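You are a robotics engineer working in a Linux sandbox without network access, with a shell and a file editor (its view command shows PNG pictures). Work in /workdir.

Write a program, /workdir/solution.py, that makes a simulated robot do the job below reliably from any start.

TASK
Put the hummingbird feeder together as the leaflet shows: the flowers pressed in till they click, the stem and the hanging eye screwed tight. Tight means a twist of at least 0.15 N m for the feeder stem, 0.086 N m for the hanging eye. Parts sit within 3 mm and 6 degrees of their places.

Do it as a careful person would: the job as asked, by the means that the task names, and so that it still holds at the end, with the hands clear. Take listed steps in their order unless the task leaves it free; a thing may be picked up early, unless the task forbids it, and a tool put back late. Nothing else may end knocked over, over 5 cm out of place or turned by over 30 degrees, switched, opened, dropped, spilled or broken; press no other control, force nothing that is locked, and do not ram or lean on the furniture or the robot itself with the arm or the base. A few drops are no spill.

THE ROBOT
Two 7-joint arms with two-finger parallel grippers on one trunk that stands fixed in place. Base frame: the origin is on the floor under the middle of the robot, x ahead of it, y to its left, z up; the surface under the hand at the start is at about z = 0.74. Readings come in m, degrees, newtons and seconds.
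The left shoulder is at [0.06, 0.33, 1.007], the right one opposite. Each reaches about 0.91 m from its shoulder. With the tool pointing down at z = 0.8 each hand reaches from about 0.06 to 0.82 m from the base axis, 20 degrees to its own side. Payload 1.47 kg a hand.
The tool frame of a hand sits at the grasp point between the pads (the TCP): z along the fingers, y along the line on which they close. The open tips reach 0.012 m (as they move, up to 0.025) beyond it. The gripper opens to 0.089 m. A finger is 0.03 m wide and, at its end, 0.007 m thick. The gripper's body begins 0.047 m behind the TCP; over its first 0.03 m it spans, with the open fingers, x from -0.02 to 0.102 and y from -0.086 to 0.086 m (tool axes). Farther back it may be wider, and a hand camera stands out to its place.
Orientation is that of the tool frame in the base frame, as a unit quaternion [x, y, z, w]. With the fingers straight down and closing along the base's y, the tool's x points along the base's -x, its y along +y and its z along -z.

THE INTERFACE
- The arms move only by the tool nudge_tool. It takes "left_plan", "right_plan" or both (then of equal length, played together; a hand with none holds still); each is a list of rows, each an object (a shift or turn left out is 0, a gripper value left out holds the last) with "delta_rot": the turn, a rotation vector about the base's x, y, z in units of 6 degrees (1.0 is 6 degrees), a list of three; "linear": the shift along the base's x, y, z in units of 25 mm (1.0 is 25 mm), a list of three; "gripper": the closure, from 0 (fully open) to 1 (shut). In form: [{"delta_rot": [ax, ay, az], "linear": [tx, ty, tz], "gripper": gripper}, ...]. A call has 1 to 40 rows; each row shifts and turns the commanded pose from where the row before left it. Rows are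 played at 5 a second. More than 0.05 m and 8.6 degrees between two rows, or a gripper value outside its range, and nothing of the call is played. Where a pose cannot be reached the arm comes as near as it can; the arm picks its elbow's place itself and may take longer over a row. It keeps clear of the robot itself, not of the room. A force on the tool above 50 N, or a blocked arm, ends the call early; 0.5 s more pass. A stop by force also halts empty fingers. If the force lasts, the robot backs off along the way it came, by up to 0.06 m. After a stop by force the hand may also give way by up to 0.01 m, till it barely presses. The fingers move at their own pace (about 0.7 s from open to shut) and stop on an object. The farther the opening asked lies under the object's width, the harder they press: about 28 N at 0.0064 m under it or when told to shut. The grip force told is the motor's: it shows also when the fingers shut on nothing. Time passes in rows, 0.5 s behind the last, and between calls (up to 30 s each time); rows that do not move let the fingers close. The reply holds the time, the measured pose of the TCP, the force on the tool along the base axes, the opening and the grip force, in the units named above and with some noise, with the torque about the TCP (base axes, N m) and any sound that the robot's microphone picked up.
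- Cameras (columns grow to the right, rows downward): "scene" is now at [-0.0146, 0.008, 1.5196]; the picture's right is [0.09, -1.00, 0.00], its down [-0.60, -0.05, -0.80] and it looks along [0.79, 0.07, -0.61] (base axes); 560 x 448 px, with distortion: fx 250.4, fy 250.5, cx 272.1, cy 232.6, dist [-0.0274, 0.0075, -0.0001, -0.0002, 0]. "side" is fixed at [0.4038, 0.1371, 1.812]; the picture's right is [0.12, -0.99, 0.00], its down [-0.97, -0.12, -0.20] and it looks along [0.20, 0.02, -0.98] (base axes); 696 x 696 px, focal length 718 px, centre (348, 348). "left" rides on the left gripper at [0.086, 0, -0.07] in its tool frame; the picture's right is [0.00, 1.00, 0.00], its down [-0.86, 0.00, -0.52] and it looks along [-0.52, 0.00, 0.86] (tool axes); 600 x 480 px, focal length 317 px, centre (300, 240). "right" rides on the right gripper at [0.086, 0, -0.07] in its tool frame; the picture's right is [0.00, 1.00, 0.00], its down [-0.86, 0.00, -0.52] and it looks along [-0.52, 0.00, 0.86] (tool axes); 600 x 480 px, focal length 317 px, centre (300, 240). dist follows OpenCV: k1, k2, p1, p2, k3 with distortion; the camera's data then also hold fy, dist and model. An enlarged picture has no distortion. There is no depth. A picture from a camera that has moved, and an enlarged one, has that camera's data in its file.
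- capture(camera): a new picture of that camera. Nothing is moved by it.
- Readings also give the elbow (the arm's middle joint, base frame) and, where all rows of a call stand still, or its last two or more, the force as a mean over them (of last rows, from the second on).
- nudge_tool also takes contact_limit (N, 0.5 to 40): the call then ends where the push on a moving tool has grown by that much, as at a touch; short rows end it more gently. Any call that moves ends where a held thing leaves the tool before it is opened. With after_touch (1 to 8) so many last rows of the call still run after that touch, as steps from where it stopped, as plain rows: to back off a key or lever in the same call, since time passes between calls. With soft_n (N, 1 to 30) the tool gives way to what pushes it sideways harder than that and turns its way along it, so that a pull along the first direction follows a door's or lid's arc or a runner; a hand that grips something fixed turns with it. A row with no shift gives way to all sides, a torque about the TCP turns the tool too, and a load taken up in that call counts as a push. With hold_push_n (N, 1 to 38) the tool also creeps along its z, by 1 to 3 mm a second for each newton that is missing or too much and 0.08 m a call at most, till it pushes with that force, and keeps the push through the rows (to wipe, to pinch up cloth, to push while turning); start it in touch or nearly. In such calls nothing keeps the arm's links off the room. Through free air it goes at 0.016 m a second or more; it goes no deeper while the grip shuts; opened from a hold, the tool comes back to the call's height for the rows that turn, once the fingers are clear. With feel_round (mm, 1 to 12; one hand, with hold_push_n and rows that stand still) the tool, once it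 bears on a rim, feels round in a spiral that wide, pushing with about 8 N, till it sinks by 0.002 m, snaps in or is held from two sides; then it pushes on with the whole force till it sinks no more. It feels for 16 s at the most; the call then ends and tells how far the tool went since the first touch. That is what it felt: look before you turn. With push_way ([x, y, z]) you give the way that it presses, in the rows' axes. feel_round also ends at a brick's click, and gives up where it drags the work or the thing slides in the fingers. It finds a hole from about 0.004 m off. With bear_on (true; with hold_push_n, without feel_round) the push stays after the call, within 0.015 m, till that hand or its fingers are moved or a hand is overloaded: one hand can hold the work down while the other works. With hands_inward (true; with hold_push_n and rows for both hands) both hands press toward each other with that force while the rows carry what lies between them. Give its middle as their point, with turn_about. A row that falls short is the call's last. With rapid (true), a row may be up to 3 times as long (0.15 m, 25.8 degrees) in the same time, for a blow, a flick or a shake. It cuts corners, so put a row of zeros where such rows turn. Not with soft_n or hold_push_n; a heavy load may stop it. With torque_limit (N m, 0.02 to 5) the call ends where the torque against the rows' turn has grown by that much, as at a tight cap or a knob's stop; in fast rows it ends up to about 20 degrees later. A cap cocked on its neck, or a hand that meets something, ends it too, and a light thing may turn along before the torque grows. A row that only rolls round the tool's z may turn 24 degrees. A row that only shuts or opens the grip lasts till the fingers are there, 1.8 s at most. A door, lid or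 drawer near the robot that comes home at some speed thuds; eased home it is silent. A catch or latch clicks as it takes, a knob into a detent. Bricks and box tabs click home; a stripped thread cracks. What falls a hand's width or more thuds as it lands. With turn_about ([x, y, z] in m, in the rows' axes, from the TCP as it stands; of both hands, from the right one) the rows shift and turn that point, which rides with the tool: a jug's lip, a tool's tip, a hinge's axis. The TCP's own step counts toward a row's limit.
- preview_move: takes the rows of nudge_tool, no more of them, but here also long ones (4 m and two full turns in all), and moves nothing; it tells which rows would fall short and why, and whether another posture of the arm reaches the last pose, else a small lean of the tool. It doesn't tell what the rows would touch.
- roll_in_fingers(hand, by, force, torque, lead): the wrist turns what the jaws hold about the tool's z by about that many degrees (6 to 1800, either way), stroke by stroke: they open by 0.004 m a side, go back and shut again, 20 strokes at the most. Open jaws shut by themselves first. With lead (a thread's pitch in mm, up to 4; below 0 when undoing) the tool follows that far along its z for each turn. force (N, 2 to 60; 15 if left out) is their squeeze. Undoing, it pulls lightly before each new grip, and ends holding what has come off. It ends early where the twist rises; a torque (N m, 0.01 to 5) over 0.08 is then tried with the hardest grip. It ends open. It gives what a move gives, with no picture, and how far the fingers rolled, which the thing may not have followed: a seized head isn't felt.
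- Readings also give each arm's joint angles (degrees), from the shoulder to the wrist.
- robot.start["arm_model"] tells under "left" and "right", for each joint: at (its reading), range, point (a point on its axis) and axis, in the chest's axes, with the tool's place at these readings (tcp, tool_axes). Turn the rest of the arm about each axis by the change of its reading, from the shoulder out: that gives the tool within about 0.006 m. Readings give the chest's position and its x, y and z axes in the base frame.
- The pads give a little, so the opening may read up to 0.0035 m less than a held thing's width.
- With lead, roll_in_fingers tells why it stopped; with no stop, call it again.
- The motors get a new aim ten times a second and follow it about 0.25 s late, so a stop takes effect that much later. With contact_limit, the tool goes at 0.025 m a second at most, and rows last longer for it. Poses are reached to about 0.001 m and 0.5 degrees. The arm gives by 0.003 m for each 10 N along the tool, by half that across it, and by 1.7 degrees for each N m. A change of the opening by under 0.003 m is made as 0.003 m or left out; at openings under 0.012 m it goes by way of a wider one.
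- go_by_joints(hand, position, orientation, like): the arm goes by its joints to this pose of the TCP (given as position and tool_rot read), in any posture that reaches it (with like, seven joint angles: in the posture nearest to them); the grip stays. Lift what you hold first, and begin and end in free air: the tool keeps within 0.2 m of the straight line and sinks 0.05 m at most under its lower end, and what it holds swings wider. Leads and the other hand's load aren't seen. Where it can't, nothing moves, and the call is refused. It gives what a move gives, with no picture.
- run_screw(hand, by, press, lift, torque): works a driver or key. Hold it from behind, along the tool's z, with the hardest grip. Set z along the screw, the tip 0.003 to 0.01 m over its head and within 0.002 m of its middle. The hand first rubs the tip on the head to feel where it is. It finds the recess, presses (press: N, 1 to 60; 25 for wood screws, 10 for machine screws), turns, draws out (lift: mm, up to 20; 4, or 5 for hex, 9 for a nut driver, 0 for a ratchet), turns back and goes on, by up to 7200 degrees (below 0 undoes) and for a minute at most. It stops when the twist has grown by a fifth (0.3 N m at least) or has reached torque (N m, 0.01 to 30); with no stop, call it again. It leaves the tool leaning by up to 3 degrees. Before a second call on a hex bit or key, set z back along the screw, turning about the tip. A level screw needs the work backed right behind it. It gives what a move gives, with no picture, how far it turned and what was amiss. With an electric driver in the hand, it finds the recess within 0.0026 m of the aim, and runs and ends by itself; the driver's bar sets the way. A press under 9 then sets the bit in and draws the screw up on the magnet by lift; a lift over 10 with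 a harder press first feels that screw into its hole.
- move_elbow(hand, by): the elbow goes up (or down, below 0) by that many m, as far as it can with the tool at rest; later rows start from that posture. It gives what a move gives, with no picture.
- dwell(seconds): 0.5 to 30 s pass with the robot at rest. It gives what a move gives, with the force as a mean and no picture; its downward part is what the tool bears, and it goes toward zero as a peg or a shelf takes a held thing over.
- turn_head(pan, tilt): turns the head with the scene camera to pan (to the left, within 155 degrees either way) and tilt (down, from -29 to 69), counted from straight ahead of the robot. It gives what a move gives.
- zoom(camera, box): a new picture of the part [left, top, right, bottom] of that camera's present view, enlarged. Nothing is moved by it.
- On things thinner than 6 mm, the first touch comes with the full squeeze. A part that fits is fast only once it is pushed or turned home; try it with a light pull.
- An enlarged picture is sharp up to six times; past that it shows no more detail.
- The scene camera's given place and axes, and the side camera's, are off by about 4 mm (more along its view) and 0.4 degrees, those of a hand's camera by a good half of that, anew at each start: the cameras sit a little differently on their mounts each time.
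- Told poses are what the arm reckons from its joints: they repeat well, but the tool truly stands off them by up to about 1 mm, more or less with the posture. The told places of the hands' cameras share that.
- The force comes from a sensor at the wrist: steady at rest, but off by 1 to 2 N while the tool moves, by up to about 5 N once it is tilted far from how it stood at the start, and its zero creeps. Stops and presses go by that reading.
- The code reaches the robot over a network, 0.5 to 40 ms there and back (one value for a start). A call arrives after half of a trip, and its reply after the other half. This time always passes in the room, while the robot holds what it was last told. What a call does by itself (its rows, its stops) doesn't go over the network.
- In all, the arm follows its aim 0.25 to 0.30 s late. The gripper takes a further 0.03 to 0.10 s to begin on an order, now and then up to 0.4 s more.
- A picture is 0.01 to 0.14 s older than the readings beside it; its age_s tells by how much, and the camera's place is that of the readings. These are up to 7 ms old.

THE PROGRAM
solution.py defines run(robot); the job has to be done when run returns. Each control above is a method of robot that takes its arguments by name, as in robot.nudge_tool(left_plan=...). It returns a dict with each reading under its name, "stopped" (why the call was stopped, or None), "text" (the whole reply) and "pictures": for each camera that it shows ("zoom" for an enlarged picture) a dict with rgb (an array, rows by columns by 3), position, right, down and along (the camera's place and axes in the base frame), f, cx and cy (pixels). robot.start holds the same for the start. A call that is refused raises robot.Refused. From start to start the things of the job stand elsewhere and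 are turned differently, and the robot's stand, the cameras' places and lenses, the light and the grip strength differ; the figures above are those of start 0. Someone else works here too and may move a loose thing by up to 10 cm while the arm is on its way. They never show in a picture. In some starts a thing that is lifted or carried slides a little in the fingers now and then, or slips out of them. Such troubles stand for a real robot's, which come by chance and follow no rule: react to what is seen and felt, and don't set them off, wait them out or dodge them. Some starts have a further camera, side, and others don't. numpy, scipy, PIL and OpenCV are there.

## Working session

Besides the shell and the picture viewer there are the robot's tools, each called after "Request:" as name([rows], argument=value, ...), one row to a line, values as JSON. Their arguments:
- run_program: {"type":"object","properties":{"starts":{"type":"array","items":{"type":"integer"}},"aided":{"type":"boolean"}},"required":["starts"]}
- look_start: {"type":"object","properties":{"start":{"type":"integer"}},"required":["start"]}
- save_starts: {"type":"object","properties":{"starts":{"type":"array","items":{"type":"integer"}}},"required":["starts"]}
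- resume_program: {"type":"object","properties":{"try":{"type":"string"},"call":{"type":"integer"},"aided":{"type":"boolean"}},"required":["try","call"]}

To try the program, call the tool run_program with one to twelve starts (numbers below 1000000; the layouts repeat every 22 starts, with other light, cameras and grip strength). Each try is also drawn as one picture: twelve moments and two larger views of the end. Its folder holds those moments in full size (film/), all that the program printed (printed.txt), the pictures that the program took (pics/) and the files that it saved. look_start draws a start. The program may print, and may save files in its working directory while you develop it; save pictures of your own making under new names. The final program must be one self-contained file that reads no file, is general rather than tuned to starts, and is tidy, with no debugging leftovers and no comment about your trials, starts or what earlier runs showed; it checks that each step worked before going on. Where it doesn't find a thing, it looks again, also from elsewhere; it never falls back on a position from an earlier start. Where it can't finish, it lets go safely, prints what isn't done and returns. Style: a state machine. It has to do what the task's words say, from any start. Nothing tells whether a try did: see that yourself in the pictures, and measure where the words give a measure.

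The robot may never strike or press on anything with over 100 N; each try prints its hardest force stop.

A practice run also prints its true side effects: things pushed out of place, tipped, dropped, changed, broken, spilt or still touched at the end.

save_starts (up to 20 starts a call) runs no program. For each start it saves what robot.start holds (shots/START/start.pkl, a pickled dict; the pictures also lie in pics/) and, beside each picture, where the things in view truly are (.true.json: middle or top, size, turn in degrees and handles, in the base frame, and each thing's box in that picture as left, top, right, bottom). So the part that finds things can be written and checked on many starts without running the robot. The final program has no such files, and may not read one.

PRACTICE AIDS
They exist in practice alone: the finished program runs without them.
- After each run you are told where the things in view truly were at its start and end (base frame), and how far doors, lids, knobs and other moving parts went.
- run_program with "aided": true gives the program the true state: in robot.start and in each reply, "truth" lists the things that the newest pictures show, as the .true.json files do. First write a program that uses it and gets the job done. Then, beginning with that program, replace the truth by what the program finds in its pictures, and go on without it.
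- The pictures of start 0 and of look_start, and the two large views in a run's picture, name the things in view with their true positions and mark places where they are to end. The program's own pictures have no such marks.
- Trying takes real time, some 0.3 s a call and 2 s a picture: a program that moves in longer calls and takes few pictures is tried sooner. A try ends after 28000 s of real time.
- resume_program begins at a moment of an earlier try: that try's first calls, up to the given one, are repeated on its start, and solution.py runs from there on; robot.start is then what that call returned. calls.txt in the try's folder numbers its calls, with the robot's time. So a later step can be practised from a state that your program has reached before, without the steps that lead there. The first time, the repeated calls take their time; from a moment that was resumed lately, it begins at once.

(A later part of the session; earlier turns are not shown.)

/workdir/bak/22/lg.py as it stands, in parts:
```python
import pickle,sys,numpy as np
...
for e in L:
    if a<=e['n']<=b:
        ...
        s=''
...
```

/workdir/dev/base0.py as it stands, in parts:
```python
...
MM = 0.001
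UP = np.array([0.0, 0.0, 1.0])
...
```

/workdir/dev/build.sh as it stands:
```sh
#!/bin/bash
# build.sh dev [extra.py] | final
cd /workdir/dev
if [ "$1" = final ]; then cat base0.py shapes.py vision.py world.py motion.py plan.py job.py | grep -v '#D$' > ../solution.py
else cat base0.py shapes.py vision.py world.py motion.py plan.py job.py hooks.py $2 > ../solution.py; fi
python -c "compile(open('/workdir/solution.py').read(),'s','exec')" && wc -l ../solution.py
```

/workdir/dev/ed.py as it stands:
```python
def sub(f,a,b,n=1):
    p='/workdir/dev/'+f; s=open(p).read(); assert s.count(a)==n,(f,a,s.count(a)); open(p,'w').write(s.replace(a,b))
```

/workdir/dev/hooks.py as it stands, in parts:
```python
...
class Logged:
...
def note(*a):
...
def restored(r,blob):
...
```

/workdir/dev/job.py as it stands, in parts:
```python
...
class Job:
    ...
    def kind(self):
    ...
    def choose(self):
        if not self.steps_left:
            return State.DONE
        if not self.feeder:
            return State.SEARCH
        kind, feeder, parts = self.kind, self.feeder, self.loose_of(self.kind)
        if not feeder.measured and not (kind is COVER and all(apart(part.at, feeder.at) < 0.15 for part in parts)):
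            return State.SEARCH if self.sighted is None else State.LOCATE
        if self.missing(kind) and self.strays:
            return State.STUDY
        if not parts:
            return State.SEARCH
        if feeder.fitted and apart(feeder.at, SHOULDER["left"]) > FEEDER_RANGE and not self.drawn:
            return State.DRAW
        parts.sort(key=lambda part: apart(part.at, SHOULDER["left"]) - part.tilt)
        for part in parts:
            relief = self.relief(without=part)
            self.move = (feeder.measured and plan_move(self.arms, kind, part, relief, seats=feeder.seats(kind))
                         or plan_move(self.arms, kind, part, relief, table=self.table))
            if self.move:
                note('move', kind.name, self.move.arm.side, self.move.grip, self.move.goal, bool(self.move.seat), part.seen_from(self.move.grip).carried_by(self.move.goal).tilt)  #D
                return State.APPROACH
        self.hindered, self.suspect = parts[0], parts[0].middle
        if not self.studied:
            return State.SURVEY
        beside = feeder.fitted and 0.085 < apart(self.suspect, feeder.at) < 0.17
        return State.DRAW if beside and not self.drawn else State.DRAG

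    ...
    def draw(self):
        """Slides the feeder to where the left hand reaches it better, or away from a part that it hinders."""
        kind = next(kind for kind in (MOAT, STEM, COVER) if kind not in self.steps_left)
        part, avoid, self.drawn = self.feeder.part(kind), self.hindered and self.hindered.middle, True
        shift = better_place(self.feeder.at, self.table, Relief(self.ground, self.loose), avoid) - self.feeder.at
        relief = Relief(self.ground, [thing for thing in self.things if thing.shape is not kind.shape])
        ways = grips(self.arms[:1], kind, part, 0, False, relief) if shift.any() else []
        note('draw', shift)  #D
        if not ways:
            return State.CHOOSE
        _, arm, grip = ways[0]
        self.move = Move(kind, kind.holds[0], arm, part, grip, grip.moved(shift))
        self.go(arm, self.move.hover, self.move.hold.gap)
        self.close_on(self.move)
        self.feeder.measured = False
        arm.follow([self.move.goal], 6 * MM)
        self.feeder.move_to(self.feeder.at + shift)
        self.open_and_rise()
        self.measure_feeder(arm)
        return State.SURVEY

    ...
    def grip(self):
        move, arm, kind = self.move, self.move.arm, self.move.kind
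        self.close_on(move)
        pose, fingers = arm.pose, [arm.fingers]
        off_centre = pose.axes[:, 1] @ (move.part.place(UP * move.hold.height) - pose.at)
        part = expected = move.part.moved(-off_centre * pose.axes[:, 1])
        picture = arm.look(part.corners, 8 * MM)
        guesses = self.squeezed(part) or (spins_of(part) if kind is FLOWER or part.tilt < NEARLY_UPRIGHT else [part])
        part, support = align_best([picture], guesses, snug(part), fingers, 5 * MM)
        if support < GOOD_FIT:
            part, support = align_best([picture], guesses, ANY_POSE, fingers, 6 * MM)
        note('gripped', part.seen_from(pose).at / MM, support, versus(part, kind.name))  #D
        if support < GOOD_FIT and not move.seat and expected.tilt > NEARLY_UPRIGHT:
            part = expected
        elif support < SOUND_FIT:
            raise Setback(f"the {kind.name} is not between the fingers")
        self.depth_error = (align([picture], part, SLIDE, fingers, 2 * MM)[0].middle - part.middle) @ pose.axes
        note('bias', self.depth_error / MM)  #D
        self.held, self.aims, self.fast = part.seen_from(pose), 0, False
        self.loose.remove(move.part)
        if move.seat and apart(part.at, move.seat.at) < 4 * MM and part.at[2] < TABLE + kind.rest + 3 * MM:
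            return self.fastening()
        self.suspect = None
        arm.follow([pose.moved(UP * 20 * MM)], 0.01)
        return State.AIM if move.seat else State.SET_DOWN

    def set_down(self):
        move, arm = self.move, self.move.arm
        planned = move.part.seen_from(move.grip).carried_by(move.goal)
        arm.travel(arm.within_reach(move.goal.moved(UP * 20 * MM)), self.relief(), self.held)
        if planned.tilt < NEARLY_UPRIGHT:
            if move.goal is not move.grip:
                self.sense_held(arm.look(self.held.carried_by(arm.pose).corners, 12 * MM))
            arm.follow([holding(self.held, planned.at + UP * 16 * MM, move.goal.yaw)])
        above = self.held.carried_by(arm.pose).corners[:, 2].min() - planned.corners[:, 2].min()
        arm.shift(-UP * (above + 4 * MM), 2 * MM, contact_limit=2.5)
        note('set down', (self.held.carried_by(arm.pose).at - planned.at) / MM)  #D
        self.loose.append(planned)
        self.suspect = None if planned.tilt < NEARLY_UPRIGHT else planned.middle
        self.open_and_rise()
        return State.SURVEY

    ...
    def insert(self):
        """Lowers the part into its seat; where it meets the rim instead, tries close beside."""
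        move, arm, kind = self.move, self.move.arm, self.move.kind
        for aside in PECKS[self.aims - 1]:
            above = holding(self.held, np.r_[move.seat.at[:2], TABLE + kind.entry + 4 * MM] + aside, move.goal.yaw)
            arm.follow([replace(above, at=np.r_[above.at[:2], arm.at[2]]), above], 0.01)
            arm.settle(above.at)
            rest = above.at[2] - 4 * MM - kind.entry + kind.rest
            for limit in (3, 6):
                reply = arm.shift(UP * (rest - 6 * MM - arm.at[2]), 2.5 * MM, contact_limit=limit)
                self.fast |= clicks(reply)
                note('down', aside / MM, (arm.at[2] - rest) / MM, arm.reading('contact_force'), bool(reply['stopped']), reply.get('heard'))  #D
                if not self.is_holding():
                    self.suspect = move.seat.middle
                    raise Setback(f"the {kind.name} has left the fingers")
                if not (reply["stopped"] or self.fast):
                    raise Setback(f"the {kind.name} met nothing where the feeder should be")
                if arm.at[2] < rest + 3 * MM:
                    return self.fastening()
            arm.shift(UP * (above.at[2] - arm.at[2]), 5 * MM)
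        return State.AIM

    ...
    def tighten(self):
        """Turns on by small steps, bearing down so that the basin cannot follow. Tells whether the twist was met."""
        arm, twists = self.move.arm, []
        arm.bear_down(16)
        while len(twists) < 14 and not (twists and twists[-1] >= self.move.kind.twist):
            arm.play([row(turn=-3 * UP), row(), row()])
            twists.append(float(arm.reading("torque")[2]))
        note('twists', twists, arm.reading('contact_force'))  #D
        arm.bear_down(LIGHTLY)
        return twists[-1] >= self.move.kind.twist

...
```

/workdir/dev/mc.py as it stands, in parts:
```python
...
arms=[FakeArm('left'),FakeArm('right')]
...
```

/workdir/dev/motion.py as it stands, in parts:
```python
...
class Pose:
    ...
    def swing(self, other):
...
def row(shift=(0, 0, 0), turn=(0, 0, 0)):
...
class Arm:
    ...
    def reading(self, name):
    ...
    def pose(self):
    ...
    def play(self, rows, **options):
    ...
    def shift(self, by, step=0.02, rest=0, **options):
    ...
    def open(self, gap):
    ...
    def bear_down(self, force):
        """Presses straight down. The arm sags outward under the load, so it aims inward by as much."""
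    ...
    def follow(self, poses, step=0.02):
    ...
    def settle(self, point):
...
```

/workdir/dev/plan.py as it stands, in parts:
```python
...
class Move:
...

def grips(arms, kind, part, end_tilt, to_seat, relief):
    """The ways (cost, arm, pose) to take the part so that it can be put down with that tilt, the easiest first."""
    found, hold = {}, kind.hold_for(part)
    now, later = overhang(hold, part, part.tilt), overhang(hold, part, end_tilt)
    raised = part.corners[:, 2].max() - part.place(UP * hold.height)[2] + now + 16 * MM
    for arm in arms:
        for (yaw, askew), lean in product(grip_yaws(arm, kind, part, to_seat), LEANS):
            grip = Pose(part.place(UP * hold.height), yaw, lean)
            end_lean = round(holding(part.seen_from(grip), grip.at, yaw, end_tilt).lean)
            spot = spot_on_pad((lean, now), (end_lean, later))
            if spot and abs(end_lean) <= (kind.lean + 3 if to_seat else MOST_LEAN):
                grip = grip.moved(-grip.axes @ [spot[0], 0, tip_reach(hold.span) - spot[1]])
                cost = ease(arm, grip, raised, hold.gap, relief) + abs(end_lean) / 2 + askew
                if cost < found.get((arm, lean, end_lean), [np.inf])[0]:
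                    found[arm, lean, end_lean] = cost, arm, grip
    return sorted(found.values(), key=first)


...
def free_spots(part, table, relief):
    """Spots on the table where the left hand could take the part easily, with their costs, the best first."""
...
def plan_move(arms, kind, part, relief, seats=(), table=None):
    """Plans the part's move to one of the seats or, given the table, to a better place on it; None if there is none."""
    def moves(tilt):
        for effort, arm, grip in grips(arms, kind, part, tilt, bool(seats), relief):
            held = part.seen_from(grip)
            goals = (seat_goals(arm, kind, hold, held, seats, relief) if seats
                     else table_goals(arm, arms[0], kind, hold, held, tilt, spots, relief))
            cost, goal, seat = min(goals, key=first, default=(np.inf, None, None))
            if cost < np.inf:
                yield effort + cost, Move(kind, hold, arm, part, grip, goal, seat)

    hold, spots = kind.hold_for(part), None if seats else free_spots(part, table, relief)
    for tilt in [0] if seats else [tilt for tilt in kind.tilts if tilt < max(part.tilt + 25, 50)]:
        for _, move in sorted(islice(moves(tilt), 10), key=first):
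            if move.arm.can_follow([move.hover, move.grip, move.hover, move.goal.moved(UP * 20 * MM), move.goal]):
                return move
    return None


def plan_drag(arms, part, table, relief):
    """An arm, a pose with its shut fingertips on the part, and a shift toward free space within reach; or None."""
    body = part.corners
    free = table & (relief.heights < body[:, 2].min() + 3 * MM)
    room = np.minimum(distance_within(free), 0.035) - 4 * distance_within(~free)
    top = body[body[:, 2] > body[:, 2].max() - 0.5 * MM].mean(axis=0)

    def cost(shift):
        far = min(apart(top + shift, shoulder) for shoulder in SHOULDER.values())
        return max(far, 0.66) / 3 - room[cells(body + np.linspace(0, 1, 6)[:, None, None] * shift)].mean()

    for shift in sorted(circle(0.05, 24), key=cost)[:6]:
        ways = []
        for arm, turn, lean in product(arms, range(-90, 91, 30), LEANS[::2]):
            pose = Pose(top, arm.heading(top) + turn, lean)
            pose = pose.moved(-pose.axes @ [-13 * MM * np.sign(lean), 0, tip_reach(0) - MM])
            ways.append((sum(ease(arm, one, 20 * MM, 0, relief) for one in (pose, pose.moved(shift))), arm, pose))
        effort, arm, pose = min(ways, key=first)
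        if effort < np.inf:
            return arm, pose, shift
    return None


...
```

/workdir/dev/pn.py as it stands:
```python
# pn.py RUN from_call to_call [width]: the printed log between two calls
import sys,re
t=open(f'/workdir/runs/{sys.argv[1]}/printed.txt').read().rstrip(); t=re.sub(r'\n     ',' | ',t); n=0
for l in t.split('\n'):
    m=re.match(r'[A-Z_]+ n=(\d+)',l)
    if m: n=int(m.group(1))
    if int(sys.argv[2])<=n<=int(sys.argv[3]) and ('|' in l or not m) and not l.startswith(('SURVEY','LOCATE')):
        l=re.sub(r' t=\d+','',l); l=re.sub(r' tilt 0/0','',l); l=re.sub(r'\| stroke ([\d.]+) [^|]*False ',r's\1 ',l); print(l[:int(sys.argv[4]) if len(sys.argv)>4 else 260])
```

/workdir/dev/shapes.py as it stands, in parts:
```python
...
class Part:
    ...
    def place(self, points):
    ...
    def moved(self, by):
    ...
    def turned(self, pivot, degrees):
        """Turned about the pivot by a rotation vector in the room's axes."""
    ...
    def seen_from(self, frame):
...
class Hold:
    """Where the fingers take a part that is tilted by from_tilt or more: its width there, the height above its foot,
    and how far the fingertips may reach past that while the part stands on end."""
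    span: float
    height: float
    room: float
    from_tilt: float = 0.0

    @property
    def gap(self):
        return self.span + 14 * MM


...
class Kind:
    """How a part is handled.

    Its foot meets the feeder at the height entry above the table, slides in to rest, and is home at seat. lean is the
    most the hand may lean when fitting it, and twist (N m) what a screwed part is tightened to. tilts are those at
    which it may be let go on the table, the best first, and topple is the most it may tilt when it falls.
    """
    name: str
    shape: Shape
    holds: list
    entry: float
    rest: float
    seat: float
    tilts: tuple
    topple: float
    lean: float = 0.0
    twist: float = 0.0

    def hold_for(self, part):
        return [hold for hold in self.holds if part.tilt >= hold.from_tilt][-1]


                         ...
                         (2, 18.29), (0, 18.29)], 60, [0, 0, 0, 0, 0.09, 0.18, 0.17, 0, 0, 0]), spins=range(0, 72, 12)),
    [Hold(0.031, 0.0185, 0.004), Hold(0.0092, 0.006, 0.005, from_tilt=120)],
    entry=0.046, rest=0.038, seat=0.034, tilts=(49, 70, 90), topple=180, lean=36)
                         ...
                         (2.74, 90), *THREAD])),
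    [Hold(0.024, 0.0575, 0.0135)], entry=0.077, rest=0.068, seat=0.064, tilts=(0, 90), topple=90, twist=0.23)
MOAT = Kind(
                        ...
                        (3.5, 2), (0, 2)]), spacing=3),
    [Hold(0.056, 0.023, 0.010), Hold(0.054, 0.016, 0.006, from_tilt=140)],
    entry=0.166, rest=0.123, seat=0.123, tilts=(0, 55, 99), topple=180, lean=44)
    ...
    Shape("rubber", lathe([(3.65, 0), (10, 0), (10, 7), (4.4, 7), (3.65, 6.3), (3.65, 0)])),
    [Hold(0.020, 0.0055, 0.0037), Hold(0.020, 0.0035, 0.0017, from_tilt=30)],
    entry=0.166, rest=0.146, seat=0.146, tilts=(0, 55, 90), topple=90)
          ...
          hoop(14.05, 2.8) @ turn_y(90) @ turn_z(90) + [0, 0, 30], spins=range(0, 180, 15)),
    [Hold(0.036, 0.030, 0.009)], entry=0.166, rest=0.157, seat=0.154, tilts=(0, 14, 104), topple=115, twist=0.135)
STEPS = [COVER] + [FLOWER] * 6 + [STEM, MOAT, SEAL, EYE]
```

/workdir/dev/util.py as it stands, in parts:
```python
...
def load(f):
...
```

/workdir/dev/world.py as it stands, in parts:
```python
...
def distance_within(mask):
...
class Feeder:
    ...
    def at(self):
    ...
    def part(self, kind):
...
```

```bash
cd /workdir; cat > dev/x4.py <<'E'

def experiment(r):
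    j=restored(r,BLOB); arm=j.arms[0]
    name,z,yaw=TEST
    T=lambda:{t['name'].split()[-1]:t['yaw'] for t in Logged.me.truth if t['name'].split()[-1] in('basin','stem','eye','cover')}
    arm.settle(np.r_[XY,arm.at[2]]); arm.shift(UP*(z-arm.at[2]),.004,1); arm.settle(np.r_[XY,z]); 
    note('zero',[float(arm.play([row()])['left_torque'][2]) for _ in range(8)])
    arm.open(0); arm.bear_down(PUSH); note('start',T(),arm.gap)
    for way,n in STEPSN:
        for k in range(n):
            arm.play([row(turn=way*UP),row()]); a=[float(arm.reading('torque')[2])]
            for _ in range(3): rep=arm.play([row()]); a.append(float(arm.reading('torque')[2]))
            note(way,arm.pose.yaw,arm.at[2]*1000,arm.reading('contact_force')[2],a,T(),arm.readings.get('heard',''))
E
cat > dev/x5.py <<'E'
TEST=('stem',.8728,0); PUSH=11; STEPSN=[(1.5,14),(-1.5,20)]
E
python - <<'E'
import pickle
L=pickle.load(open('/workdir/runs/029_start44/log.pkl','rb'))
for e in L:
    if e['n'] in (288,290,291,292,481,483,484,485): print(e['n'],e.get('t'),e.get('left_position'))
print(sorted(pickle.load(open('/workdir/runs/029_start44/snaps.pkl','rb'))[1]))
E
grep -E "^(29[0-9]|28[0-9]) " runs/029_start44/calls.txt | tr '\n' ';'
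```

```text
288 426.5 [0.6664, 0.1296, 0.8718]
290 429.7 [0.6649, 0.1315, 0.8698]
291 430.7 [0.6653, 0.1305, 0.8794]
292 432.4 [0.6651, 0.132, 0.9482]
481 692.0 [0.6629, 0.1282, 0.9391]
483 695.4 [0.6619, 0.128, 0.937]
484 696.4 [0.6619, 0.1278, 0.9464]
485 697.8 [0.6626, 0.1279, 0.9826]
[2, 12, 38, 61, 87, 116, 143, 171, 198, 217, 294, 326, 350, 375, 401, 487]
280 416.0 s nudge_tool;281 417.1 s nudge_tool;282 418.4 s nudge_tool;283 420.6 s nudge_tool;284 421.8 s nudge_tool;285 423.0 s nudge_tool;286 424.2 s nudge_tool;287 425.3 s nudge_tool;288 426.5 s nudge_tool;289 428.7 s nudge_tool;290 429.7 s nudge_tool;291 430.7 s nudge_tool;292 432.4 s nudge_tool;293 432.5 s zoom;294 432.8 s zoom;295 437.0 s nudge_tool;296 437.1 s zoom;297 437.1 s zoom;298 437.9 s preview_move;299 439.1 s nudge_tool;
```

```bash
cd /workdir; echo "XY=(.6655,.1305)" >> dev/x5.py; python dev/resume.py 029_start44 294 dev/x4.py dev/x5.py
```

```text
1753 ../solution.py
log call 294 432.4 ['292 432.4 s nudge_tool']
```

Request:
resume_program(try="029_start44", call=292, aided=true)

```text
start 44: the program ran to its end; ended at 568 s after 157 calls; force stops 0; side effects: hf stem is still touched; picture: runs/030_start44/film.png
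truly, at the start (base frame, m): feeder basin middle [0.663, 0.133, 0.778], turned -88.0 degrees; feeder cover middle [0.654, 0.436, 0.755], turned -80.0 degrees; ant moat middle [0.813, -0.096, 0.753], turned -86.0 degrees; moat seal middle [0.705, -0.142, 0.744], turned -108.0 degrees; feeder flower middle [0.565, -0.013, 0.757], turned -83.0 degrees; feeder flower middle [0.573, -0.077, 0.757], turned -83.0 degrees; feeder flower middle [0.58, -0.14, 0.757], turned -83.0 degrees; feeder flower middle [0.629, -0.006, 0.757], turned -83.0 degrees; feeder flower middle [0.636, -0.069, 0.757], turned -83.0 degrees; feeder flower middle [0.644, -0.133, 0.757], turned -83.0 degrees; feeder stem middle [0.804, 0.016, 0.791], turned -55.0 degrees; hanging eye middle [0.814, -0.166, 0.764], turned -123.0 degrees; flower block middle [0.605, -0.073, 0.749], turned -83.0 degrees
truly, at the end (base frame, m): feeder basin middle [0.661, 0.129, 0.778], turned -141.0 degrees; feeder cover middle [0.661, 0.129, 0.789], turned -162.0 degrees; ant moat middle [0.813, -0.096, 0.753], turned -86.0 degrees; moat seal middle [0.705, -0.142, 0.744], turned -108.0 degrees; feeder flower middle [0.703, 0.091, 0.785], turned -103.0 degrees; feeder flower middle [0.672, 0.183, 0.785], turned -113.0 degrees; feeder flower middle [0.649, 0.074, 0.785], turned -175.0 degrees; feeder flower middle [0.619, 0.166, 0.785], turned 8.0 degrees; feeder flower middle [0.608, 0.111, 0.785], turned -95.0 degrees; feeder flower middle [0.714, 0.146, 0.785], turned -66.0 degrees; feeder stem middle [0.661, 0.129, 0.855], turned -18.0 degrees; hanging eye middle [0.814, -0.166, 0.764], turned -123.0 degrees; flower block middle [0.605, -0.073, 0.749], turned -83.0 degrees; feeder leaflet middle [0.964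, 0.236, 0.873], turned -90.0 degrees
```

```bash
cd /workdir; sed "s/'//g; s/ *$//" runs/030_start44/printed.txt | cut -c1-150
```

```text
     zero (-0.010 -0.010 -0.010 -0.010 -0.010 -0.010 -0.010 -0.010)
     start {basin: -133.0, cover: -153.0, stem: -9.0, eye: -123.0} 0.024
     1.500 22.2 872.8 11.6 (-0.160 -0.120 -0.100 -0.080) {basin: -133.0, cover: -153.0, stem: -9.0, eye: -123.0}
     1.500 23.4 872.6 10.7 (-0.160 -0.120 -0.100 -0.080) {basin: -133.0, cover: -153.0, stem: -9.0, eye: -123.0}
     1.500 25.0 872.5 10.1 (-0.180 -0.150 -0.120 -0.080) {basin: -133.0, cover: -153.0, stem: -8.0, eye: -123.0}
     1.500 26.6 872.4 10.2 (-0.220 -0.160 -0.130 -0.130) {basin: -132.0, cover: -153.0, stem: -8.0, eye: -123.0}
     1.500 27.9 872.4 10.8 (-0.220 -0.170 -0.150 -0.120) {basin: -132.0, cover: -152.0, stem: -7.0, eye: -123.0}
     1.500 29.3 872.5 10.0 (-0.170 -0.140 -0.110 -0.090) {basin: -132.0, cover: -152.0, stem: -6.0, eye: -123.0}
     1.500 31.1 872.5 10.1 (-0.160 -0.110 -0.080 -0.080) {basin: -132.0, cover: -152.0, stem: -4.0, eye: -123.0}
     1.500 32.6 872.5 10.7 (-0.120 -0.100 -0.080 -0.070) {basin: -132.0, cover: -152.0, stem: -3.0, eye: -123.0}
     1.500 34.1 872.4 10.3 (-0.070 -0.050 -0.050 -0.050) {basin: -132.0, cover: -152.0, stem: -1.0, eye: -123.0}
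     1.500 35.5 872.5 10.5 (-0.050 -0.050 -0.040 -0.040) {basin: -132.0, cover: -152.0, stem: 0.0, eye: -123.0}
     1.500 37.0 872.4 10.6 (-0.040 -0.030 -0.030 -0.020) {basin: -132.0, cover: -152.0, stem: 2.0, eye: -123.0}
     1.500 38.4 872.4 9.8 (-0.020 -0.030 -0.030 -0.010) {basin: -132.0, cover: -152.0, stem: 3.0, eye: -123.0}
     1.500 40.2 872.4 10.5 (-0.040 -0.040 -0.030 -0.030) {basin: -132.0, cover: -152.0, stem: 5.0, eye: -123.0}
     1.500 41.5 872.4 9.9 (-0.030 -0.030 -0.020 -0.020) {basin: -132.0, cover: -152.0, stem: 6.0, eye: -123.0}
     -1.500 40.2 872.4 10.4 (0.010 0.020 0.010 -0.010) {basin: -132.0, cover: -152.0, stem: 5.0, eye: -123.0}
     -1.500 38.8 872.4 9.5 (0.010 0.010 0.010 0.010) {basin: -132.0, cover: -152.0, stem: 4.0, eye: -123.0}
     -1.500 37.3 872.4 9.5 (0.010 0.020 0.010 0.010) {basin: -132.0, cover: -152.0, stem: 2.0, eye: -123.0}
     -1.500 35.8 872.4 9.9 (0.020 0.020 0.010 0.020) {basin: -132.0, cover: -152.0, stem: 1.0, eye: -123.0}
     -1.500 34.4 872.4 9.8 (0.050 0.050 0.020 0.030) {basin: -132.0, cover: -152.0, stem: -1.0, eye: -123.0}
     -1.500 32.7 872.3 9.5 (0.110 0.100 0.080 0.070) {basin: -132.0, cover: -152.0, stem: -2.0, eye: -123.0}
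     -1.500 31.4 872.3 10.0 (0.130 0.110 0.090 0.070) {basin: -132.0, cover: -152.0, stem: -4.0, eye: -123.0}
     -1.500 29.7 872.3 9.5 (0.170 0.150 0.110 0.110) {basin: -132.0, cover: -152.0, stem: -5.0, eye: -123.0}
     -1.500 28.4 872.3 9.4 (0.180 0.150 0.120 0.110) {basin: -132.0, cover: -153.0, stem: -6.0, eye: -123.0}
     -1.500 27.1 872.2 9.9 (0.200 0.160 0.130 0.100) {basin: -132.0, cover: -153.0, stem: -7.0, eye: -123.0}
     -1.500 25.3 872.1 9.2 (0.220 0.180 0.160 0.110) {basin: -133.0, cover: -153.0, stem: -8.0, eye: -123.0}
     -1.500 24.0 872.1 10.0 (0.270 0.200 0.170 0.140) {basin: -133.0, cover: -153.0, stem: -9.0, eye: -123.0}
     -1.500 22.4 872.0 9.4 (0.250 0.210 0.170 0.140) {basin: -134.0, cover: -154.0, stem: -10.0, eye: -123.0}
     -1.500 21.1 872.0 9.8 (0.260 0.210 0.160 0.130) {basin: -134.0, cover: -154.0, stem: -10.0, eye: -123.0}
     -1.500 19.5 871.9 8.6 (0.230 0.160 0.130 0.110) {basin: -135.0, cover: -156.0, stem: -12.0, eye: -123.0}
     -1.500 17.8 871.9 8.3 (0.270 0.190 0.160 0.140) {basin: -137.0, cover: -157.0, stem: -13.0, eye: -123.0}
     -1.500 16.6 871.9 8.5 (0.240 0.190 0.160 0.140) {basin: -138.0, cover: -158.0, stem: -14.0, eye: -123.0}
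     -1.500 15.0 871.8 9.0 (0.230 0.170 0.140 0.110) {basin: -139.0, cover: -159.0, stem: -16.0, eye: -123.0}
     -1.500 13.8 871.8 8.6 (0.240 0.180 0.150 0.120) {basin: -140.0, cover: -160.0, stem: -17.0, eye: -123.0}
     -1.500 12.1 871.8 9.3 (0.240 0.190 0.150 0.120) {basin: -141.0, cover: -162.0, stem: -18.0, eye: -123.0}
```

```bash
cd /workdir; cat > dev/x5.py <<'E'
TEST=('eye',.9392,0); PUSH=22; STEPSN=[(3,8),(-3,8),(-4,24)]; XY=(.6628,.128)
E
sed -i 's/for _ in range(3): rep/for _ in range(1): rep/' dev/x4.py; python dev/resume.py 029_start44 487 dev/x4.py dev/x5.py
```

```text
1752 ../solution.py
log call 487 697.8 ['485 697.8 s nudge_tool']
```

Request:
resume_program(try="029_start44", call=485, aided=true)

```text
start 44: the program ran to its end; ended at 787 s after 98 calls; force stops 0; side effects: hf eye is still touched; picture: runs/031_start44/film.png
truly, at the start (base frame, m): feeder basin middle [0.663, 0.133, 0.778], turned -88.0 degrees; feeder cover middle [0.654, 0.436, 0.755], turned -80.0 degrees; ant moat middle [0.813, -0.096, 0.753], turned -86.0 degrees; moat seal middle [0.705, -0.142, 0.744], turned -108.0 degrees; feeder flower middle [0.565, -0.013, 0.757], turned -83.0 degrees; feeder flower middle [0.573, -0.077, 0.757], turned -83.0 degrees; feeder flower middle [0.58, -0.14, 0.757], turned -83.0 degrees; feeder flower middle [0.629, -0.006, 0.757], turned -83.0 degrees; feeder flower middle [0.636, -0.069, 0.757], turned -83.0 degrees; feeder flower middle [0.644, -0.133, 0.757], turned -83.0 degrees; feeder stem middle [0.804, 0.016, 0.791], turned -55.0 degrees; hanging eye middle [0.814, -0.166, 0.764], turned -123.0 degrees; flower block middle [0.605, -0.073, 0.749], turned -83.0 degrees
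truly, at the end (base frame, m): feeder cover middle [0.663, 0.126, 0.789], turned 135.0 degrees; ant moat middle [0.663, 0.126, 0.876], turned -136.0 degrees; moat seal middle [0.663, 0.126, 0.89], turned -162.0 degrees; feeder flower middle [0.648, 0.072, 0.785], turned -167.0 degrees; feeder flower middle [0.717, 0.14, 0.785], turned -177.0 degrees; feeder flower middle [0.609, 0.112, 0.785], turned 121.0 degrees; feeder flower middle [0.678, 0.18, 0.785], turned -55.0 degrees; feeder flower middle [0.623, 0.166, 0.785], turned -159.0 degrees; feeder flower middle [0.702, 0.086, 0.785], turned -130.0 degrees; feeder stem middle [0.663, 0.126, 0.855], turned -102.0 degrees; hanging eye middle [0.663, 0.126, 0.918], turned 122.0 degrees; flower block middle [0.605, -0.073, 0.749], turned -83.0 degrees; feeder leaflet middle [0.964, 0.236, 0.873], turned -90.0 degrees
```

```bash
cd /workdir; sed "s/'//g; s/ *$//" runs/031_start44/printed.txt | cut -c1-150
```

```text
     zero (0.010 0.000 0.000 0.000 0.010 0.000 0.000 0.010)
     start {cover: -173.0, stem: -34.0, eye: -143.0} 0.006
     3 39.8 939.9 21.6 (-0.130 -0.070) {cover: -173.0, stem: -33.0, eye: -140.0}
     3 42.9 939.8 21.7 (-0.120 -0.060) {cover: -173.0, stem: -33.0, eye: -137.0}
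     3 46.1 939.8 21.6 (-0.080 -0.040) {cover: -173.0, stem: -33.0, eye: -134.0}
     3 48.7 939.8 21.9 (-0.050 -0.030) {cover: -173.0, stem: -33.0, eye: -131.0}
     3 51.9 939.8 22.1 (-0.040 -0.020) {cover: -173.0, stem: -33.0, eye: -128.0}
     3 55.0 939.7 21.6 (-0.040 -0.020) {cover: -173.0, stem: -33.0, eye: -125.0}
     3 58.0 939.7 21.5 (-0.020 0.010) {cover: -173.0, stem: -33.0, eye: -122.0}
     3 60.9 939.7 21.5 (-0.020 -0.010) {cover: -173.0, stem: -33.0, eye: -119.0}
     -3 58.1 939.7 22.0 (0.020 0.020) {cover: -173.0, stem: -33.0, eye: -122.0}
     -3 55.0 939.6 22.2 (0.030 0.030) {cover: -173.0, stem: -33.0, eye: -125.0}
     -3 52.3 939.6 21.2 (0.050 0.030) {cover: -173.0, stem: -33.0, eye: -128.0}
     -3 49.2 939.5 21.9 (0.060 0.040) {cover: -173.0, stem: -33.0, eye: -131.0}
     -3 46.1 939.5 21.3 (0.070 0.050) {cover: -173.0, stem: -33.0, eye: -134.0}
     -3 43.3 939.5 21.6 (0.110 0.080) {cover: -173.0, stem: -33.0, eye: -137.0}
     -3 40.2 939.5 21.3 (0.140 0.090) {cover: -173.0, stem: -33.0, eye: -140.0}
     -3 37.5 939.4 21.1 (0.170 0.120) {cover: -173.0, stem: -34.0, eye: -142.0}
     -4 33.6 939.4 20.9 (0.200 0.120) {cover: -173.0, stem: -35.0, eye: -146.0}
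     -4 29.3 939.4 21.2 (0.240 0.160) {cover: -173.0, stem: -37.0, eye: -150.0}
     -4 25.4 939.2 21.0 (0.280 0.180) {cover: -173.0, stem: -39.0, eye: -154.0}
     -4 21.5 939.2 21.3 (0.300 0.210) {cover: -173.0, stem: -40.0, eye: -158.0}
     -4 17.5 939.1 21.0 (0.350 0.230) {cover: -174.0, stem: -42.0, eye: -162.0}
     -4 13.8 939.1 21.4 (0.380 0.260) {cover: -174.0, stem: -44.0, eye: -166.0}
     -4 9.6 939.0 21.3 (0.450 0.320) {cover: -174.0, stem: -46.0, eye: -170.0}
     -4 5.9 938.9 21.1 (0.450 0.330) {cover: -175.0, stem: -47.0, eye: -173.0}
     -4 1.724 938.8 21.5 (0.440 0.320) {cover: -177.0, stem: -50.0, eye: -178.0}
     -4 -2.3 938.8 21.1 (0.430 0.320) {cover: -180.0, stem: -53.0, eye: 178.0}
     -4 -6.1 938.7 20.3 (0.430 0.340) {cover: 177.0, stem: -57.0, eye: 175.0}
     -4 -10.2 938.8 20.6 (0.430 0.310) {cover: 174.0, stem: -60.0, eye: 170.0}
     -4 -14.2 938.5 19.8 (0.370 0.280) {cover: 170.0, stem: -64.0, eye: 166.0}
     -4 -18.3 938.4 19.4 (0.470 0.320) {cover: 167.0, stem: -67.0, eye: 162.0}
     -4 -22.3 938.3 20.0 (0.430 0.330) {cover: 164.0, stem: -71.0, eye: 158.0}
     -4 -26.2 938.3 20.3 (0.450 0.330) {cover: 161.0, stem: -74.0, eye: 154.0}
     -4 -30.3 938.2 19.8 (0.450 0.320) {cover: 158.0, stem: -78.0, eye: 150.0}
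     -4 -34.3 938.1 19.7 (0.420 0.330) {cover: 154.0, stem: -81.0, eye: 146.0}
     -4 -38.1 938.1 19.8 (0.410 0.310) {cover: 151.0, stem: -85.0, eye: 142.0}
     -4 -42.4 938.1 19.9 (0.380 0.300) {cover: 148.0, stem: -88.0, eye: 138.0}
     -4 -46.3 938.0 20.3 (0.420 0.330) {cover: 144.0, stem: -92.0, eye: 134.0}
     -4 -50.4 937.8 20.4 (0.410 0.320) {cover: 141.0, stem: -96.0, eye: 130.0}
     -4 -54.2 937.7 20.3 (0.430 0.330) {cover: 138.0, stem: -99.0, eye: 126.0}
     -4 -58.3 937.7 20.3 (0.410 0.320) {cover: 135.0, stem: -102.0, eye: 122.0}
```

```bash
cd /workdir; python dev/pn.py 029_start46 359 424 230; python dev/lg.py runs/029_start46 381 386 moat| cut -c1-260; python dev/pn.py 029_start54 425 440 230;  python dev/lg.py runs/029_start54 427 430 moat| cut -c1-260; python dev/pn.py 029_start45 245 400 250
```

```text
CHECK n=359 | feeder [0.6376 0.1597 0.7400] 31.2 vs[-2.4 -0.3 -0.0] | check [0.36 -0.02 -1.35] 0.648
CHOOSE n=365 | move ant moat right <[0.8090 -0.0885 0.7785] y18 l20> <[0.6341 0.1567 0.9015] y40 l20> True 0.000
APPROACH n=366 | look [-5.59 0.39 0.00] 0.928 vs[-0.2 0.3 -0.0]
GRIP n=369 | gap 0.056 [27.90] [0.30 0.40 -0.30] | gripped [-9.13 0.04 38.29] 0.806 vs[-0.0 -0.3 -0.0] | bias [0.24 0.02 -0.27]
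AIM n=383 | held [0.29 0.40 0.11] 0.719 | held is vs[0.2 -0.7 -0.5] | target [1.65 1.50 0.00] 0.609
INSERT n=385 | down [0.000 0.000 0.000] 40.5 [0.30 0.30 -0.20] True None | down [0.000 0.000 0.000] -0.198 [-1.40 -1.00 4.40] False None
Setback in INSERT: the ant moat met nothing where the feeder should be
SET_DOWN n=389 | set down [0.38 0.96 -0.13]
CHOOSE n=404 | move ant moat right <[0.8059 -0.0884 0.7785] y18 l20> <[0.6348 0.1576 0.9015] y40 l20> True 0.000
APPROACH n=405 | look [-2.08 1.41 0.00] 0.895 vs[0.1 -0.6 -0.0]
GRIP n=408 | gap 0.056 [28.30] [0.10 0.50 0.00] | gripped [-8.99 0.03 37.47] 0.779 vs[-0.1 -0.0 -0.0] | bias [0.35 0.01 -0.40]
AIM n=416 | held [-0.15 -0.51 -0.06] 0.559 | held is vs[0.1 0.1 1.2 tilt 0/2] | target [1.32 0.38 0.00] 0.607
INSERT n=418 | down [0.000 0.000 0.000] 41.1 [0.00 0.50 -0.30] True None | down [0.000 0.000 0.000] 0.192 [0.00 0.70 0.60] True None
CHECK n=424 | feeder [0.6392 0.1601 0.7400] 29.2 vs[-0.8 -0.9 -0.0] | check [-0.02 0.79 -1.23] 0.682
381 close_on r n1 d[0, 0, 0] w0 g1.00 t519.0 p[0.8037, -0.0887, 0.7791] F[0.3, 0.4, -0.3] Tz-0.02 gap0.0555   [([0.808, -0.087, 0.753], -73.0, 0)]
382 look zoom GRIP [([0.808, -0.087, 0.753], -73.0, 0)]
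383 grip r n3 d[0.0, 0.0, 20.0] w0  t520.2 p[0.8035, -0.0887, 0.7989] F[0.3, 0.2, -0.4] Tz-0.02 gap0.0555   [([0.808, -0.087, 0.773], -73.0, 0)]
384 travel r n23 d[-192.2, 226.0, 160.2] w23  t525.4 p[0.6112, 0.1384, 0.9577] F[0.2, 0.6, -0.2] Tz-0.02 gap0.0555   [([0.615, 0.142, 0.932], -51.0, 0)]
385 look zoom AIM [([0.615, 0.142, 0.932], -51.0, 0)]
386 insert r n6 d[24.1, 19.9, -8.6] w0  t527.2 p[0.6355, 0.158, 0.9501] F[0.1, 0.5, -0.2] Tz-0.01 gap0.0555   [([0.64, 0.161, 0.924], -51.0, 0)]
AIM n=427 | held [-0.05 0.48 -0.03] 0.692 | held is vs[-0.1 -0.9 0.1 tilt 0/1] | target [-0.52 0.25 0.00] 0.885
INSERT n=429 | down [0.000 0.000 0.000] 40.1 [-0.6000 -1.0000 0.8000] True None | down [0.000 0.000 0.000] -0.268 [-1.90 -2.00 5.30] False None
Setback in INSERT: the ant moat met nothing where the feeder should be
SET_DOWN n=433 | set down [0.56 0.56 0.02]
427 grip r n3 d[0.0, 0.0, 20.0] w0  t579.5 p[0.8133, -0.1036, 0.7995] F[-1.2, -0.7, 0.8] Tz0.02 gap0.0544   [([0.816, -0.103, 0.773], -90.0, 0)]
428 travel r n24 d[-177.3, 281.1, 160.2] w25  t585.0 p[0.636, 0.1772, 0.9608] F[-0.3, -1.1, 0.6] Tz0.02 gap0.0544   [([0.639, 0.18, 0.934], -65.0, 1)]
429 look zoom AIM [([0.639, 0.18, 0.934], -65.0, 1)]
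430 insert r n6 d[21.6, 20.7, -11.1] w0  t586.8 p[0.6581, 0.1977, 0.9488] F[-0.4, -1.1, 0.6] Tz0.02 gap0.0544   [([0.661, 0.2, 0.922], -66.0, 0)]
Setback in SET_DOWN: stopped in row 4 (right hand): the held thing left the tool; the commanded pose is now the measured one
STUDY n=266 | study [0.8379 0.0326 0.7520] 0.827 ([0.8389 -0.0036 0.7497] 90.0 96.1 vs[2.3 -0.5 1.7 tilt 90/90])
numpy/_core/_methods.py:134: RuntimeWarning: overflow encountered in reduce
  ret = umr_sum(arr, axis, dtype, out, keepdims, where=where) | drag left <[0.8311 0.0143 0.7862] y-53 l56> [0.013 0.048 0.000] | touch [-0.66 -0.43 3.08] [-1.90 0.00 5.40] | dragged [11.34 43.97 2.98] [-2.90 -1.50 5.70]
STUDY n=280 | study [0.8415 0.0779 0.7497] 0.866 ([0.8513 0.0431 0.7505] 89.9 96.4 vs[2.5 -0.8 2.5 tilt 90/90])
DRAG n=285 | drag left <[0.8476 0.0553 0.7896] y-49 l40> [-0.048 0.013 0.000] | touch [0.30 0.30 1.92] [-1.80 0.60 6.00] | dragged [-46.50 13.80 -21.78] [1.10 -0.20 4.90]
STUDY n=294 | study [0.8131 0.1035 0.7506] 0.845 ([0.8463 0.0455 0.7504] 90.1 96.5 vs[2.4 -0.4 2.4 tilt 90/90])
DRAG n=299 | drag left <[0.8414 0.0576 0.7894] y-49 l40> [-0.043 0.025 0.000] | touch [0.10 0.38 2.15] [-0.10 -1.00 5.20] | dragged [-41.90 25.78 -21.75] [-0.90 0.10 5.10]
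STUDY n=309 | study [0.8112 0.1143 0.7504] 0.862 ([0.8394 0.0551 0.7508] 89.9 98.2 vs[3.7 -1.2 2.8 tilt 90/90])
DRAG n=314 | drag left <[0.8369 0.0638 0.7903] y-19 l32> [-0.043 0.025 0.000] | touch [-0.22 0.01 1.59] [0.30 0.30 5.40] | dragged [-42.02 24.31 -22.21] [1.20 -0.90 4.90]
STUDY n=323 | study [0.8027 0.1226 0.7509] 0.818 ([0.8386 0.0608 0.7505] 89.7 100.4 vs[3.8 -1.0 2.5 tilt 90/90])
DRAG n=328 | drag left <[0.8358 0.0694 0.7900] y-19 l32> [-0.043 0.025 0.000] | touch [-0.18 0.37 1.69] [-1.60 0.90 5.90] | dragged [-42.98 26.17 -22.11] [-0.30 0.10 1.90]
STUDY n=337 | study [0.7993 0.1293 0.7507] 0.732 ([0.8374 0.0693 0.7506] 89.5 105.8 vs[4.5 -1.1 2.6 tilt 89/90])
DRAG n=342 | drag left <[0.8334 0.0775 0.7902] y-18 l32> [-0.035 0.035 0.000] | touch [-0.21 -0.60 1.54] [0.10 0.20 5.50] | dragged [-37.61 35.60 -6.86] [-1.80 -0.40 2.10]
STUDY n=351 | study [0.7973 0.1433 0.7511] 0.801 ([0.8213 0.0988 0.7508] 90.0 111.1 vs[4.8 -2.6 2.8 tilt 90/90])
DRAW n=356 | draw [-0.035 0.020 0.000] | gap 0.029 [27.60] [-0.40 0.20 0.50] | feeder [0.6151 0.1853 0.7400] 6.4 vs[-1.9 0.3 -0.0]
STUDY n=373 | study [0.8029 0.1464 0.7508] 0.761 ([0.8211 0.0990 0.7511] 90.1 111.1 vs[4.6 -2.4 3.1 tilt 90/90])
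CHOOSE n=378 | move stem left <[0.7953 0.1658 0.7678] y-69 l40> <[0.6631 0.4167 0.8116] y97 l-50> False 0.000
APPROACH n=381 | look [0.83 0.11 -0.00] 0.824 vs[5.4 -2.3 3.1 tilt 90/90]
GRIP n=384 | gap 0.024 [27.50] [-1.20 0.70 0.60] | gripped [42.89 0.01 60.01] 0.770 vs[4.6 -2.3 2.3 tilt 89/90] | bias [-0.54 0.01 0.66]
SET_DOWN n=394 | held [0.10 -0.44 -0.11] 0.724 | held is vs[-0.3 -1.3 -0.8 tilt 1/1] | set down [0.27 -0.92 -0.66]
```

```bash
cd /workdir; python - <<'E'
import sys; sys.path.insert(0,'dev')
from ed import sub
sub('shapes.py','''    """Where the fingers take a part that is tilted by from_tilt or more: its width there, the height above its foot,
    and how far the fingertips may reach past that while the part stands on end."""
    span: float
    height: float
    room: float
    from_tilt: float = 0.0

    @property
    def gap(self):
        return self.span + 14 * MM
''','''    """Where the fingers take a part whose tilt lies between tilts: its width there, the height above its foot, and how
    far the fingertips may reach past that while it stands on end. Shutting, they swing a lying part by swing."""
    span: float
    height: float
    room: float
    tilts: tuple = (0, 180)
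    swing: float = 0.0

    @property
    def gap(self):
        return self.span + (14 + 0.6 * abs(self.swing)) * MM

    def swung(self, part):
        return part.turned(part.place(UP * self.height), self.swing * UP)
''')
sub('shapes.py','''    def hold_for(self, part):
        return [hold for hold in self.holds if part.tilt >= hold.from_tilt][-1]
''','''    def holds_for(self, part):
        return [hold for hold in self.holds if hold.tilts[0] <= part.tilt <= hold.tilts[1]]
''')
sub('shapes.py','[Hold(0.031, 0.0185, 0.004), Hold(0.0092, 0.006, 0.005, from_tilt=120)]','[Hold(0.031, 0.0185, 0.004, (0, 120)), Hold(0.0092, 0.006, 0.005, (120, 180))]')
sub('shapes.py','''    [Hold(0.024, 0.0575, 0.0135)], entry=0.077, rest=0.068, seat=0.064, tilts=(0, 90), topple=90, twist=0.23)''',
'''    [Hold(0.024, 0.0575, 0.0135), *(Hold(0.006, 0.092, 0.02, (75, 105), swing) for swing in (0, -25, 25, -45, 45))],
    entry=0.077, rest=0.068, seat=0.064, tilts=(0, 90), topple=90, twist=0.15)''')
sub('shapes.py','[Hold(0.056, 0.023, 0.010), Hold(0.054, 0.016, 0.006, from_tilt=140)]','[Hold(0.056, 0.023, 0.010, (0, 140)), Hold(0.054, 0.016, 0.006, (140, 180))]')
sub('shapes.py','[Hold(0.020, 0.0055, 0.0037), Hold(0.020, 0.0035, 0.0017, from_tilt=30)]','[Hold(0.020, 0.0055, 0.0037, (0, 30)), Hold(0.020, 0.0035, 0.0017, (30, 180))]')
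sub('shapes.py','twist=0.135','twist=0.086')
sub('shapes.py','twist (N m) what a screwed part is tightened to.','twist (N m) makes a screwed part tight.')
sub('plan.py','''def grips(arms, kind, part, end_tilt, to_seat, relief):''','''def grips(arms, kind, hold, part, end_tilt, to_seat, relief):''')
sub('plan.py','''    found, hold = {}, kind.hold_for(part)
    now, later =''','''    found, part = {}, hold.swung(part)
    now, later =''')
sub('plan.py','''    def moves(tilt):
        for effort, arm, grip in grips(arms, kind, part, tilt, bool(seats), relief):
            held = part.seen_from(grip)''','''    def moves(tilt, hold):
        for effort, arm, grip in grips(arms, kind, hold, part, tilt, bool(seats), relief):
            held = hold.swung(part).seen_from(grip)''')
sub('plan.py','''    hold, spots = kind.hold_for(part), None if seats else free_spots(part, table, relief)
    for tilt in [0] if seats else [tilt for tilt in kind.tilts if tilt < max(part.tilt + 25, 50)]:
        for _, move in sorted(islice(moves(tilt), 10), key=first):''','''    spots = None if seats else free_spots(part, table, relief)
    tilts = [0] if seats else [tilt for tilt in kind.tilts if tilt < max(part.tilt + 25, 50)]
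    for tilt, hold in product(tilts, kind.holds_for(part)):
        for _, move in sorted(islice(moves(tilt, hold), 10), key=first):''')
sub('job.py','grips(self.arms[:1], kind, part, 0, False, relief)','grips(self.arms[:1], kind, kind.holds[0], part, 0, False, relief)')
sub('job.py','part = expected = move.part.moved(-off_centre','part = expected = move.hold.swung(move.part).moved(-off_centre')
sub('job.py','planned = move.part.seen_from(move.grip)','planned = move.hold.swung(move.part).seen_from(move.grip)')
sub('job.py','''                if not (reply["stopped"] or self.fast):''','''                if not (reply["stopped"] or self.fast) and arm.at[2] < rest - 3 * MM:''')
sub('job.py','''        """Turns on by small steps, bearing down so that the basin cannot follow. Tells whether the twist was met."""
        arm, twists = self.move.arm, []
        arm.bear_down(16)
        while len(twists) < 14 and not (twists and twists[-1] >= self.move.kind.twist):
''','''        """Turns on by small steps, bearing down so that the basin cannot follow. Tells whether it is safely tight."""
        arm, tight, twists = self.move.arm, self.move.kind.twist, [0.0]
        arm.bear_down(14)
        while len(twists) < 15 and twists[-1] < 1.6 * tight:
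''')
sub('job.py','return twists[-1] >= self.move.kind.twist','return max(twists) >= 1.3 * tight')
sub('job.py',"note('move', kind.name, self.move.arm.side,","note('move', kind.name, f'h{self.move.hold.height*1e3:.0f}/{self.move.hold.swing:.0f}', self.move.arm.side,")
sub('plan.py','''    room = np.minimum(distance_within(free), 0.035) - 4 * distance_within(~free)
''','''    room = np.minimum(distance_within(free), 0.035) - 4 * np.minimum(distance_within(~free), 0.1)
''')
E
cat dev/mc.py; grep -n "hold_for" dev/*.py | head
```

```text
# mc.py kind count: planner on random landing poses
from dv import *
import time
class FakeArm(Arm):
    def __init__(s,side): s.side=side; s.habit=0
    def can_follow(s,poses): return True
arms=[FakeArm('left'),FakeArm('right')]
REST={'cover':[0],'flower':[49,49,90,180,180],'stem':[90,90,90,0],'ant moat':[0,0,99,180],'seal':[0,90],'hanging eye':[0,104,104]}
def layout(d,kind):
    I=index(d); V=Overhead([Picture(load(e['file'])) for e in I[1:3]]); ground,table=V.ground()
    fd=Feeder(V.find(CONE,TABLE,table).at); loose=[]
    for k in (COVER,MOAT,*[FLOWER]*6,STEM,EYE,SEAL): loose.append(V.find(k.shape,TABLE+.006*(k is FLOWER),table))
    for i,k in enumerate(STEPS):
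        if fd.fitted and apart(fd.at,SHOULDER['left'])>.655: fd.move_to(better_place(fd.at,table,Relief(ground,loose)))
        part=min((p for p in loose if p.shape is k.shape),key=lambda p:apart(p.at,SHOULDER['left'])); loose.remove(part)
        if k is kind and (k is not FLOWER or i==6 or rng.random()<.25): return ground,table,fd,loose,part
        s=fd.seats(k); fd.fitted.append(s[rng.integers(len(s))].seen_from(fd.frame))
def land(kind,R,a,b,table):
    while 1:
        at=a+(b-a)*rng.random()**1.3+rng.normal(0,.035,3); tilt=rng.choice(REST[kind.name])
        p=Part(kind.shape,at,turn_z(rng.random()*360)@turn_y(tilt)@turn_z(90 if kind is EYE else 0))
        floor=R.heights[cells(p.middle)]; p=p.moved(UP*(floor-p.corners[:,2].min())); c=p.corners; low=c[c[:,2]<floor+.001]
        if floor<TABLE+.047 and table[cells(p.middle)] and R.clearance(c,0)>-.0005 and np.all(R.heights[cells(low)]>floor-.002): return p,floor
if __name__=='__main__':
  kind=next(k for k in STEPS if k.name.endswith(sys.argv[1])); rng=np.random.default_rng(0); fails=[]; hops=[]; t0=time.time()
  dirs=[f'data/s{s}' for s in (22,23,28,30,32,33,35,36,37,39,41,43)]
  for n in range(int(sys.argv[2])):
    ground,table,fd,loose,home=layout(dirs[n%12],kind); R=Relief(ground,loose+fd.parts); part,floor=land(kind,R,home.at,fd.at,table); p0=part; out=''
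    for hop in range(7):
        m=plan_move(arms,kind,part,R,seats=fd.seats(kind)) or plan_move(arms,kind,part,R,table=table)
        if m is None:
            if 0.085<apart(part.middle,fd.at)<.17 and 'W' not in out[-2:]:
                fd.move_to(better_place(fd.at,table,Relief(ground,loose+[part]),part.middle)); R=Relief(ground,loose+fd.parts); out+=' W'; continue
            d=plan_drag(arms,part,table,R)
            if d is None:
                out+=' -'
                if out.endswith('W -') and out.count('W')<2: continue
                break
            part=part.moved(d[2]); part=part.moved(UP*(R.heights[cells(part.middle)]-part.corners[:,2].min())); out+=' D'; continue
        if m.seat: break
        part=part.seen_from(m.grip).carried_by(m.goal); t=part.tilt; out+=f' {m.arm.side[0]}{m.grip.lean}>{t:.0f}'
        t2={'flower':49 if t<80 else t,'ant moat':0 if t<60 else t,'seal':0 if t<60 else t,'hanging eye':0 if t<30 else t}.get(kind.name,t)
        ax=np.cross(part.axes[:,2],UP)
        if t>1: part=part.turned(part.middle,unit(ax)*(t-t2))
        part=part.moved(UP*(TABLE-part.corners[:,2].min()))
    if m and m.seat: hops.append(hop); print(out,end=';') if 'D' in out or 'W' in out else 0
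    else: fails.append(n); print(n,f'tilt {p0.tilt:.0f} floor {floor-TABLE:.3f} at {p0.middle[:2]} r {apart(p0.middle,fd.at):.3f} az {wrap(bearing(p0.axes[:,2])-bearing(p0.middle-fd.at)):.0f}',out,'none' if m is None else 'loop')
  print(kind.name,'fails',len(fails),'hops',np.bincount(hops),'%.0fs'%(time.time()-t0))
```

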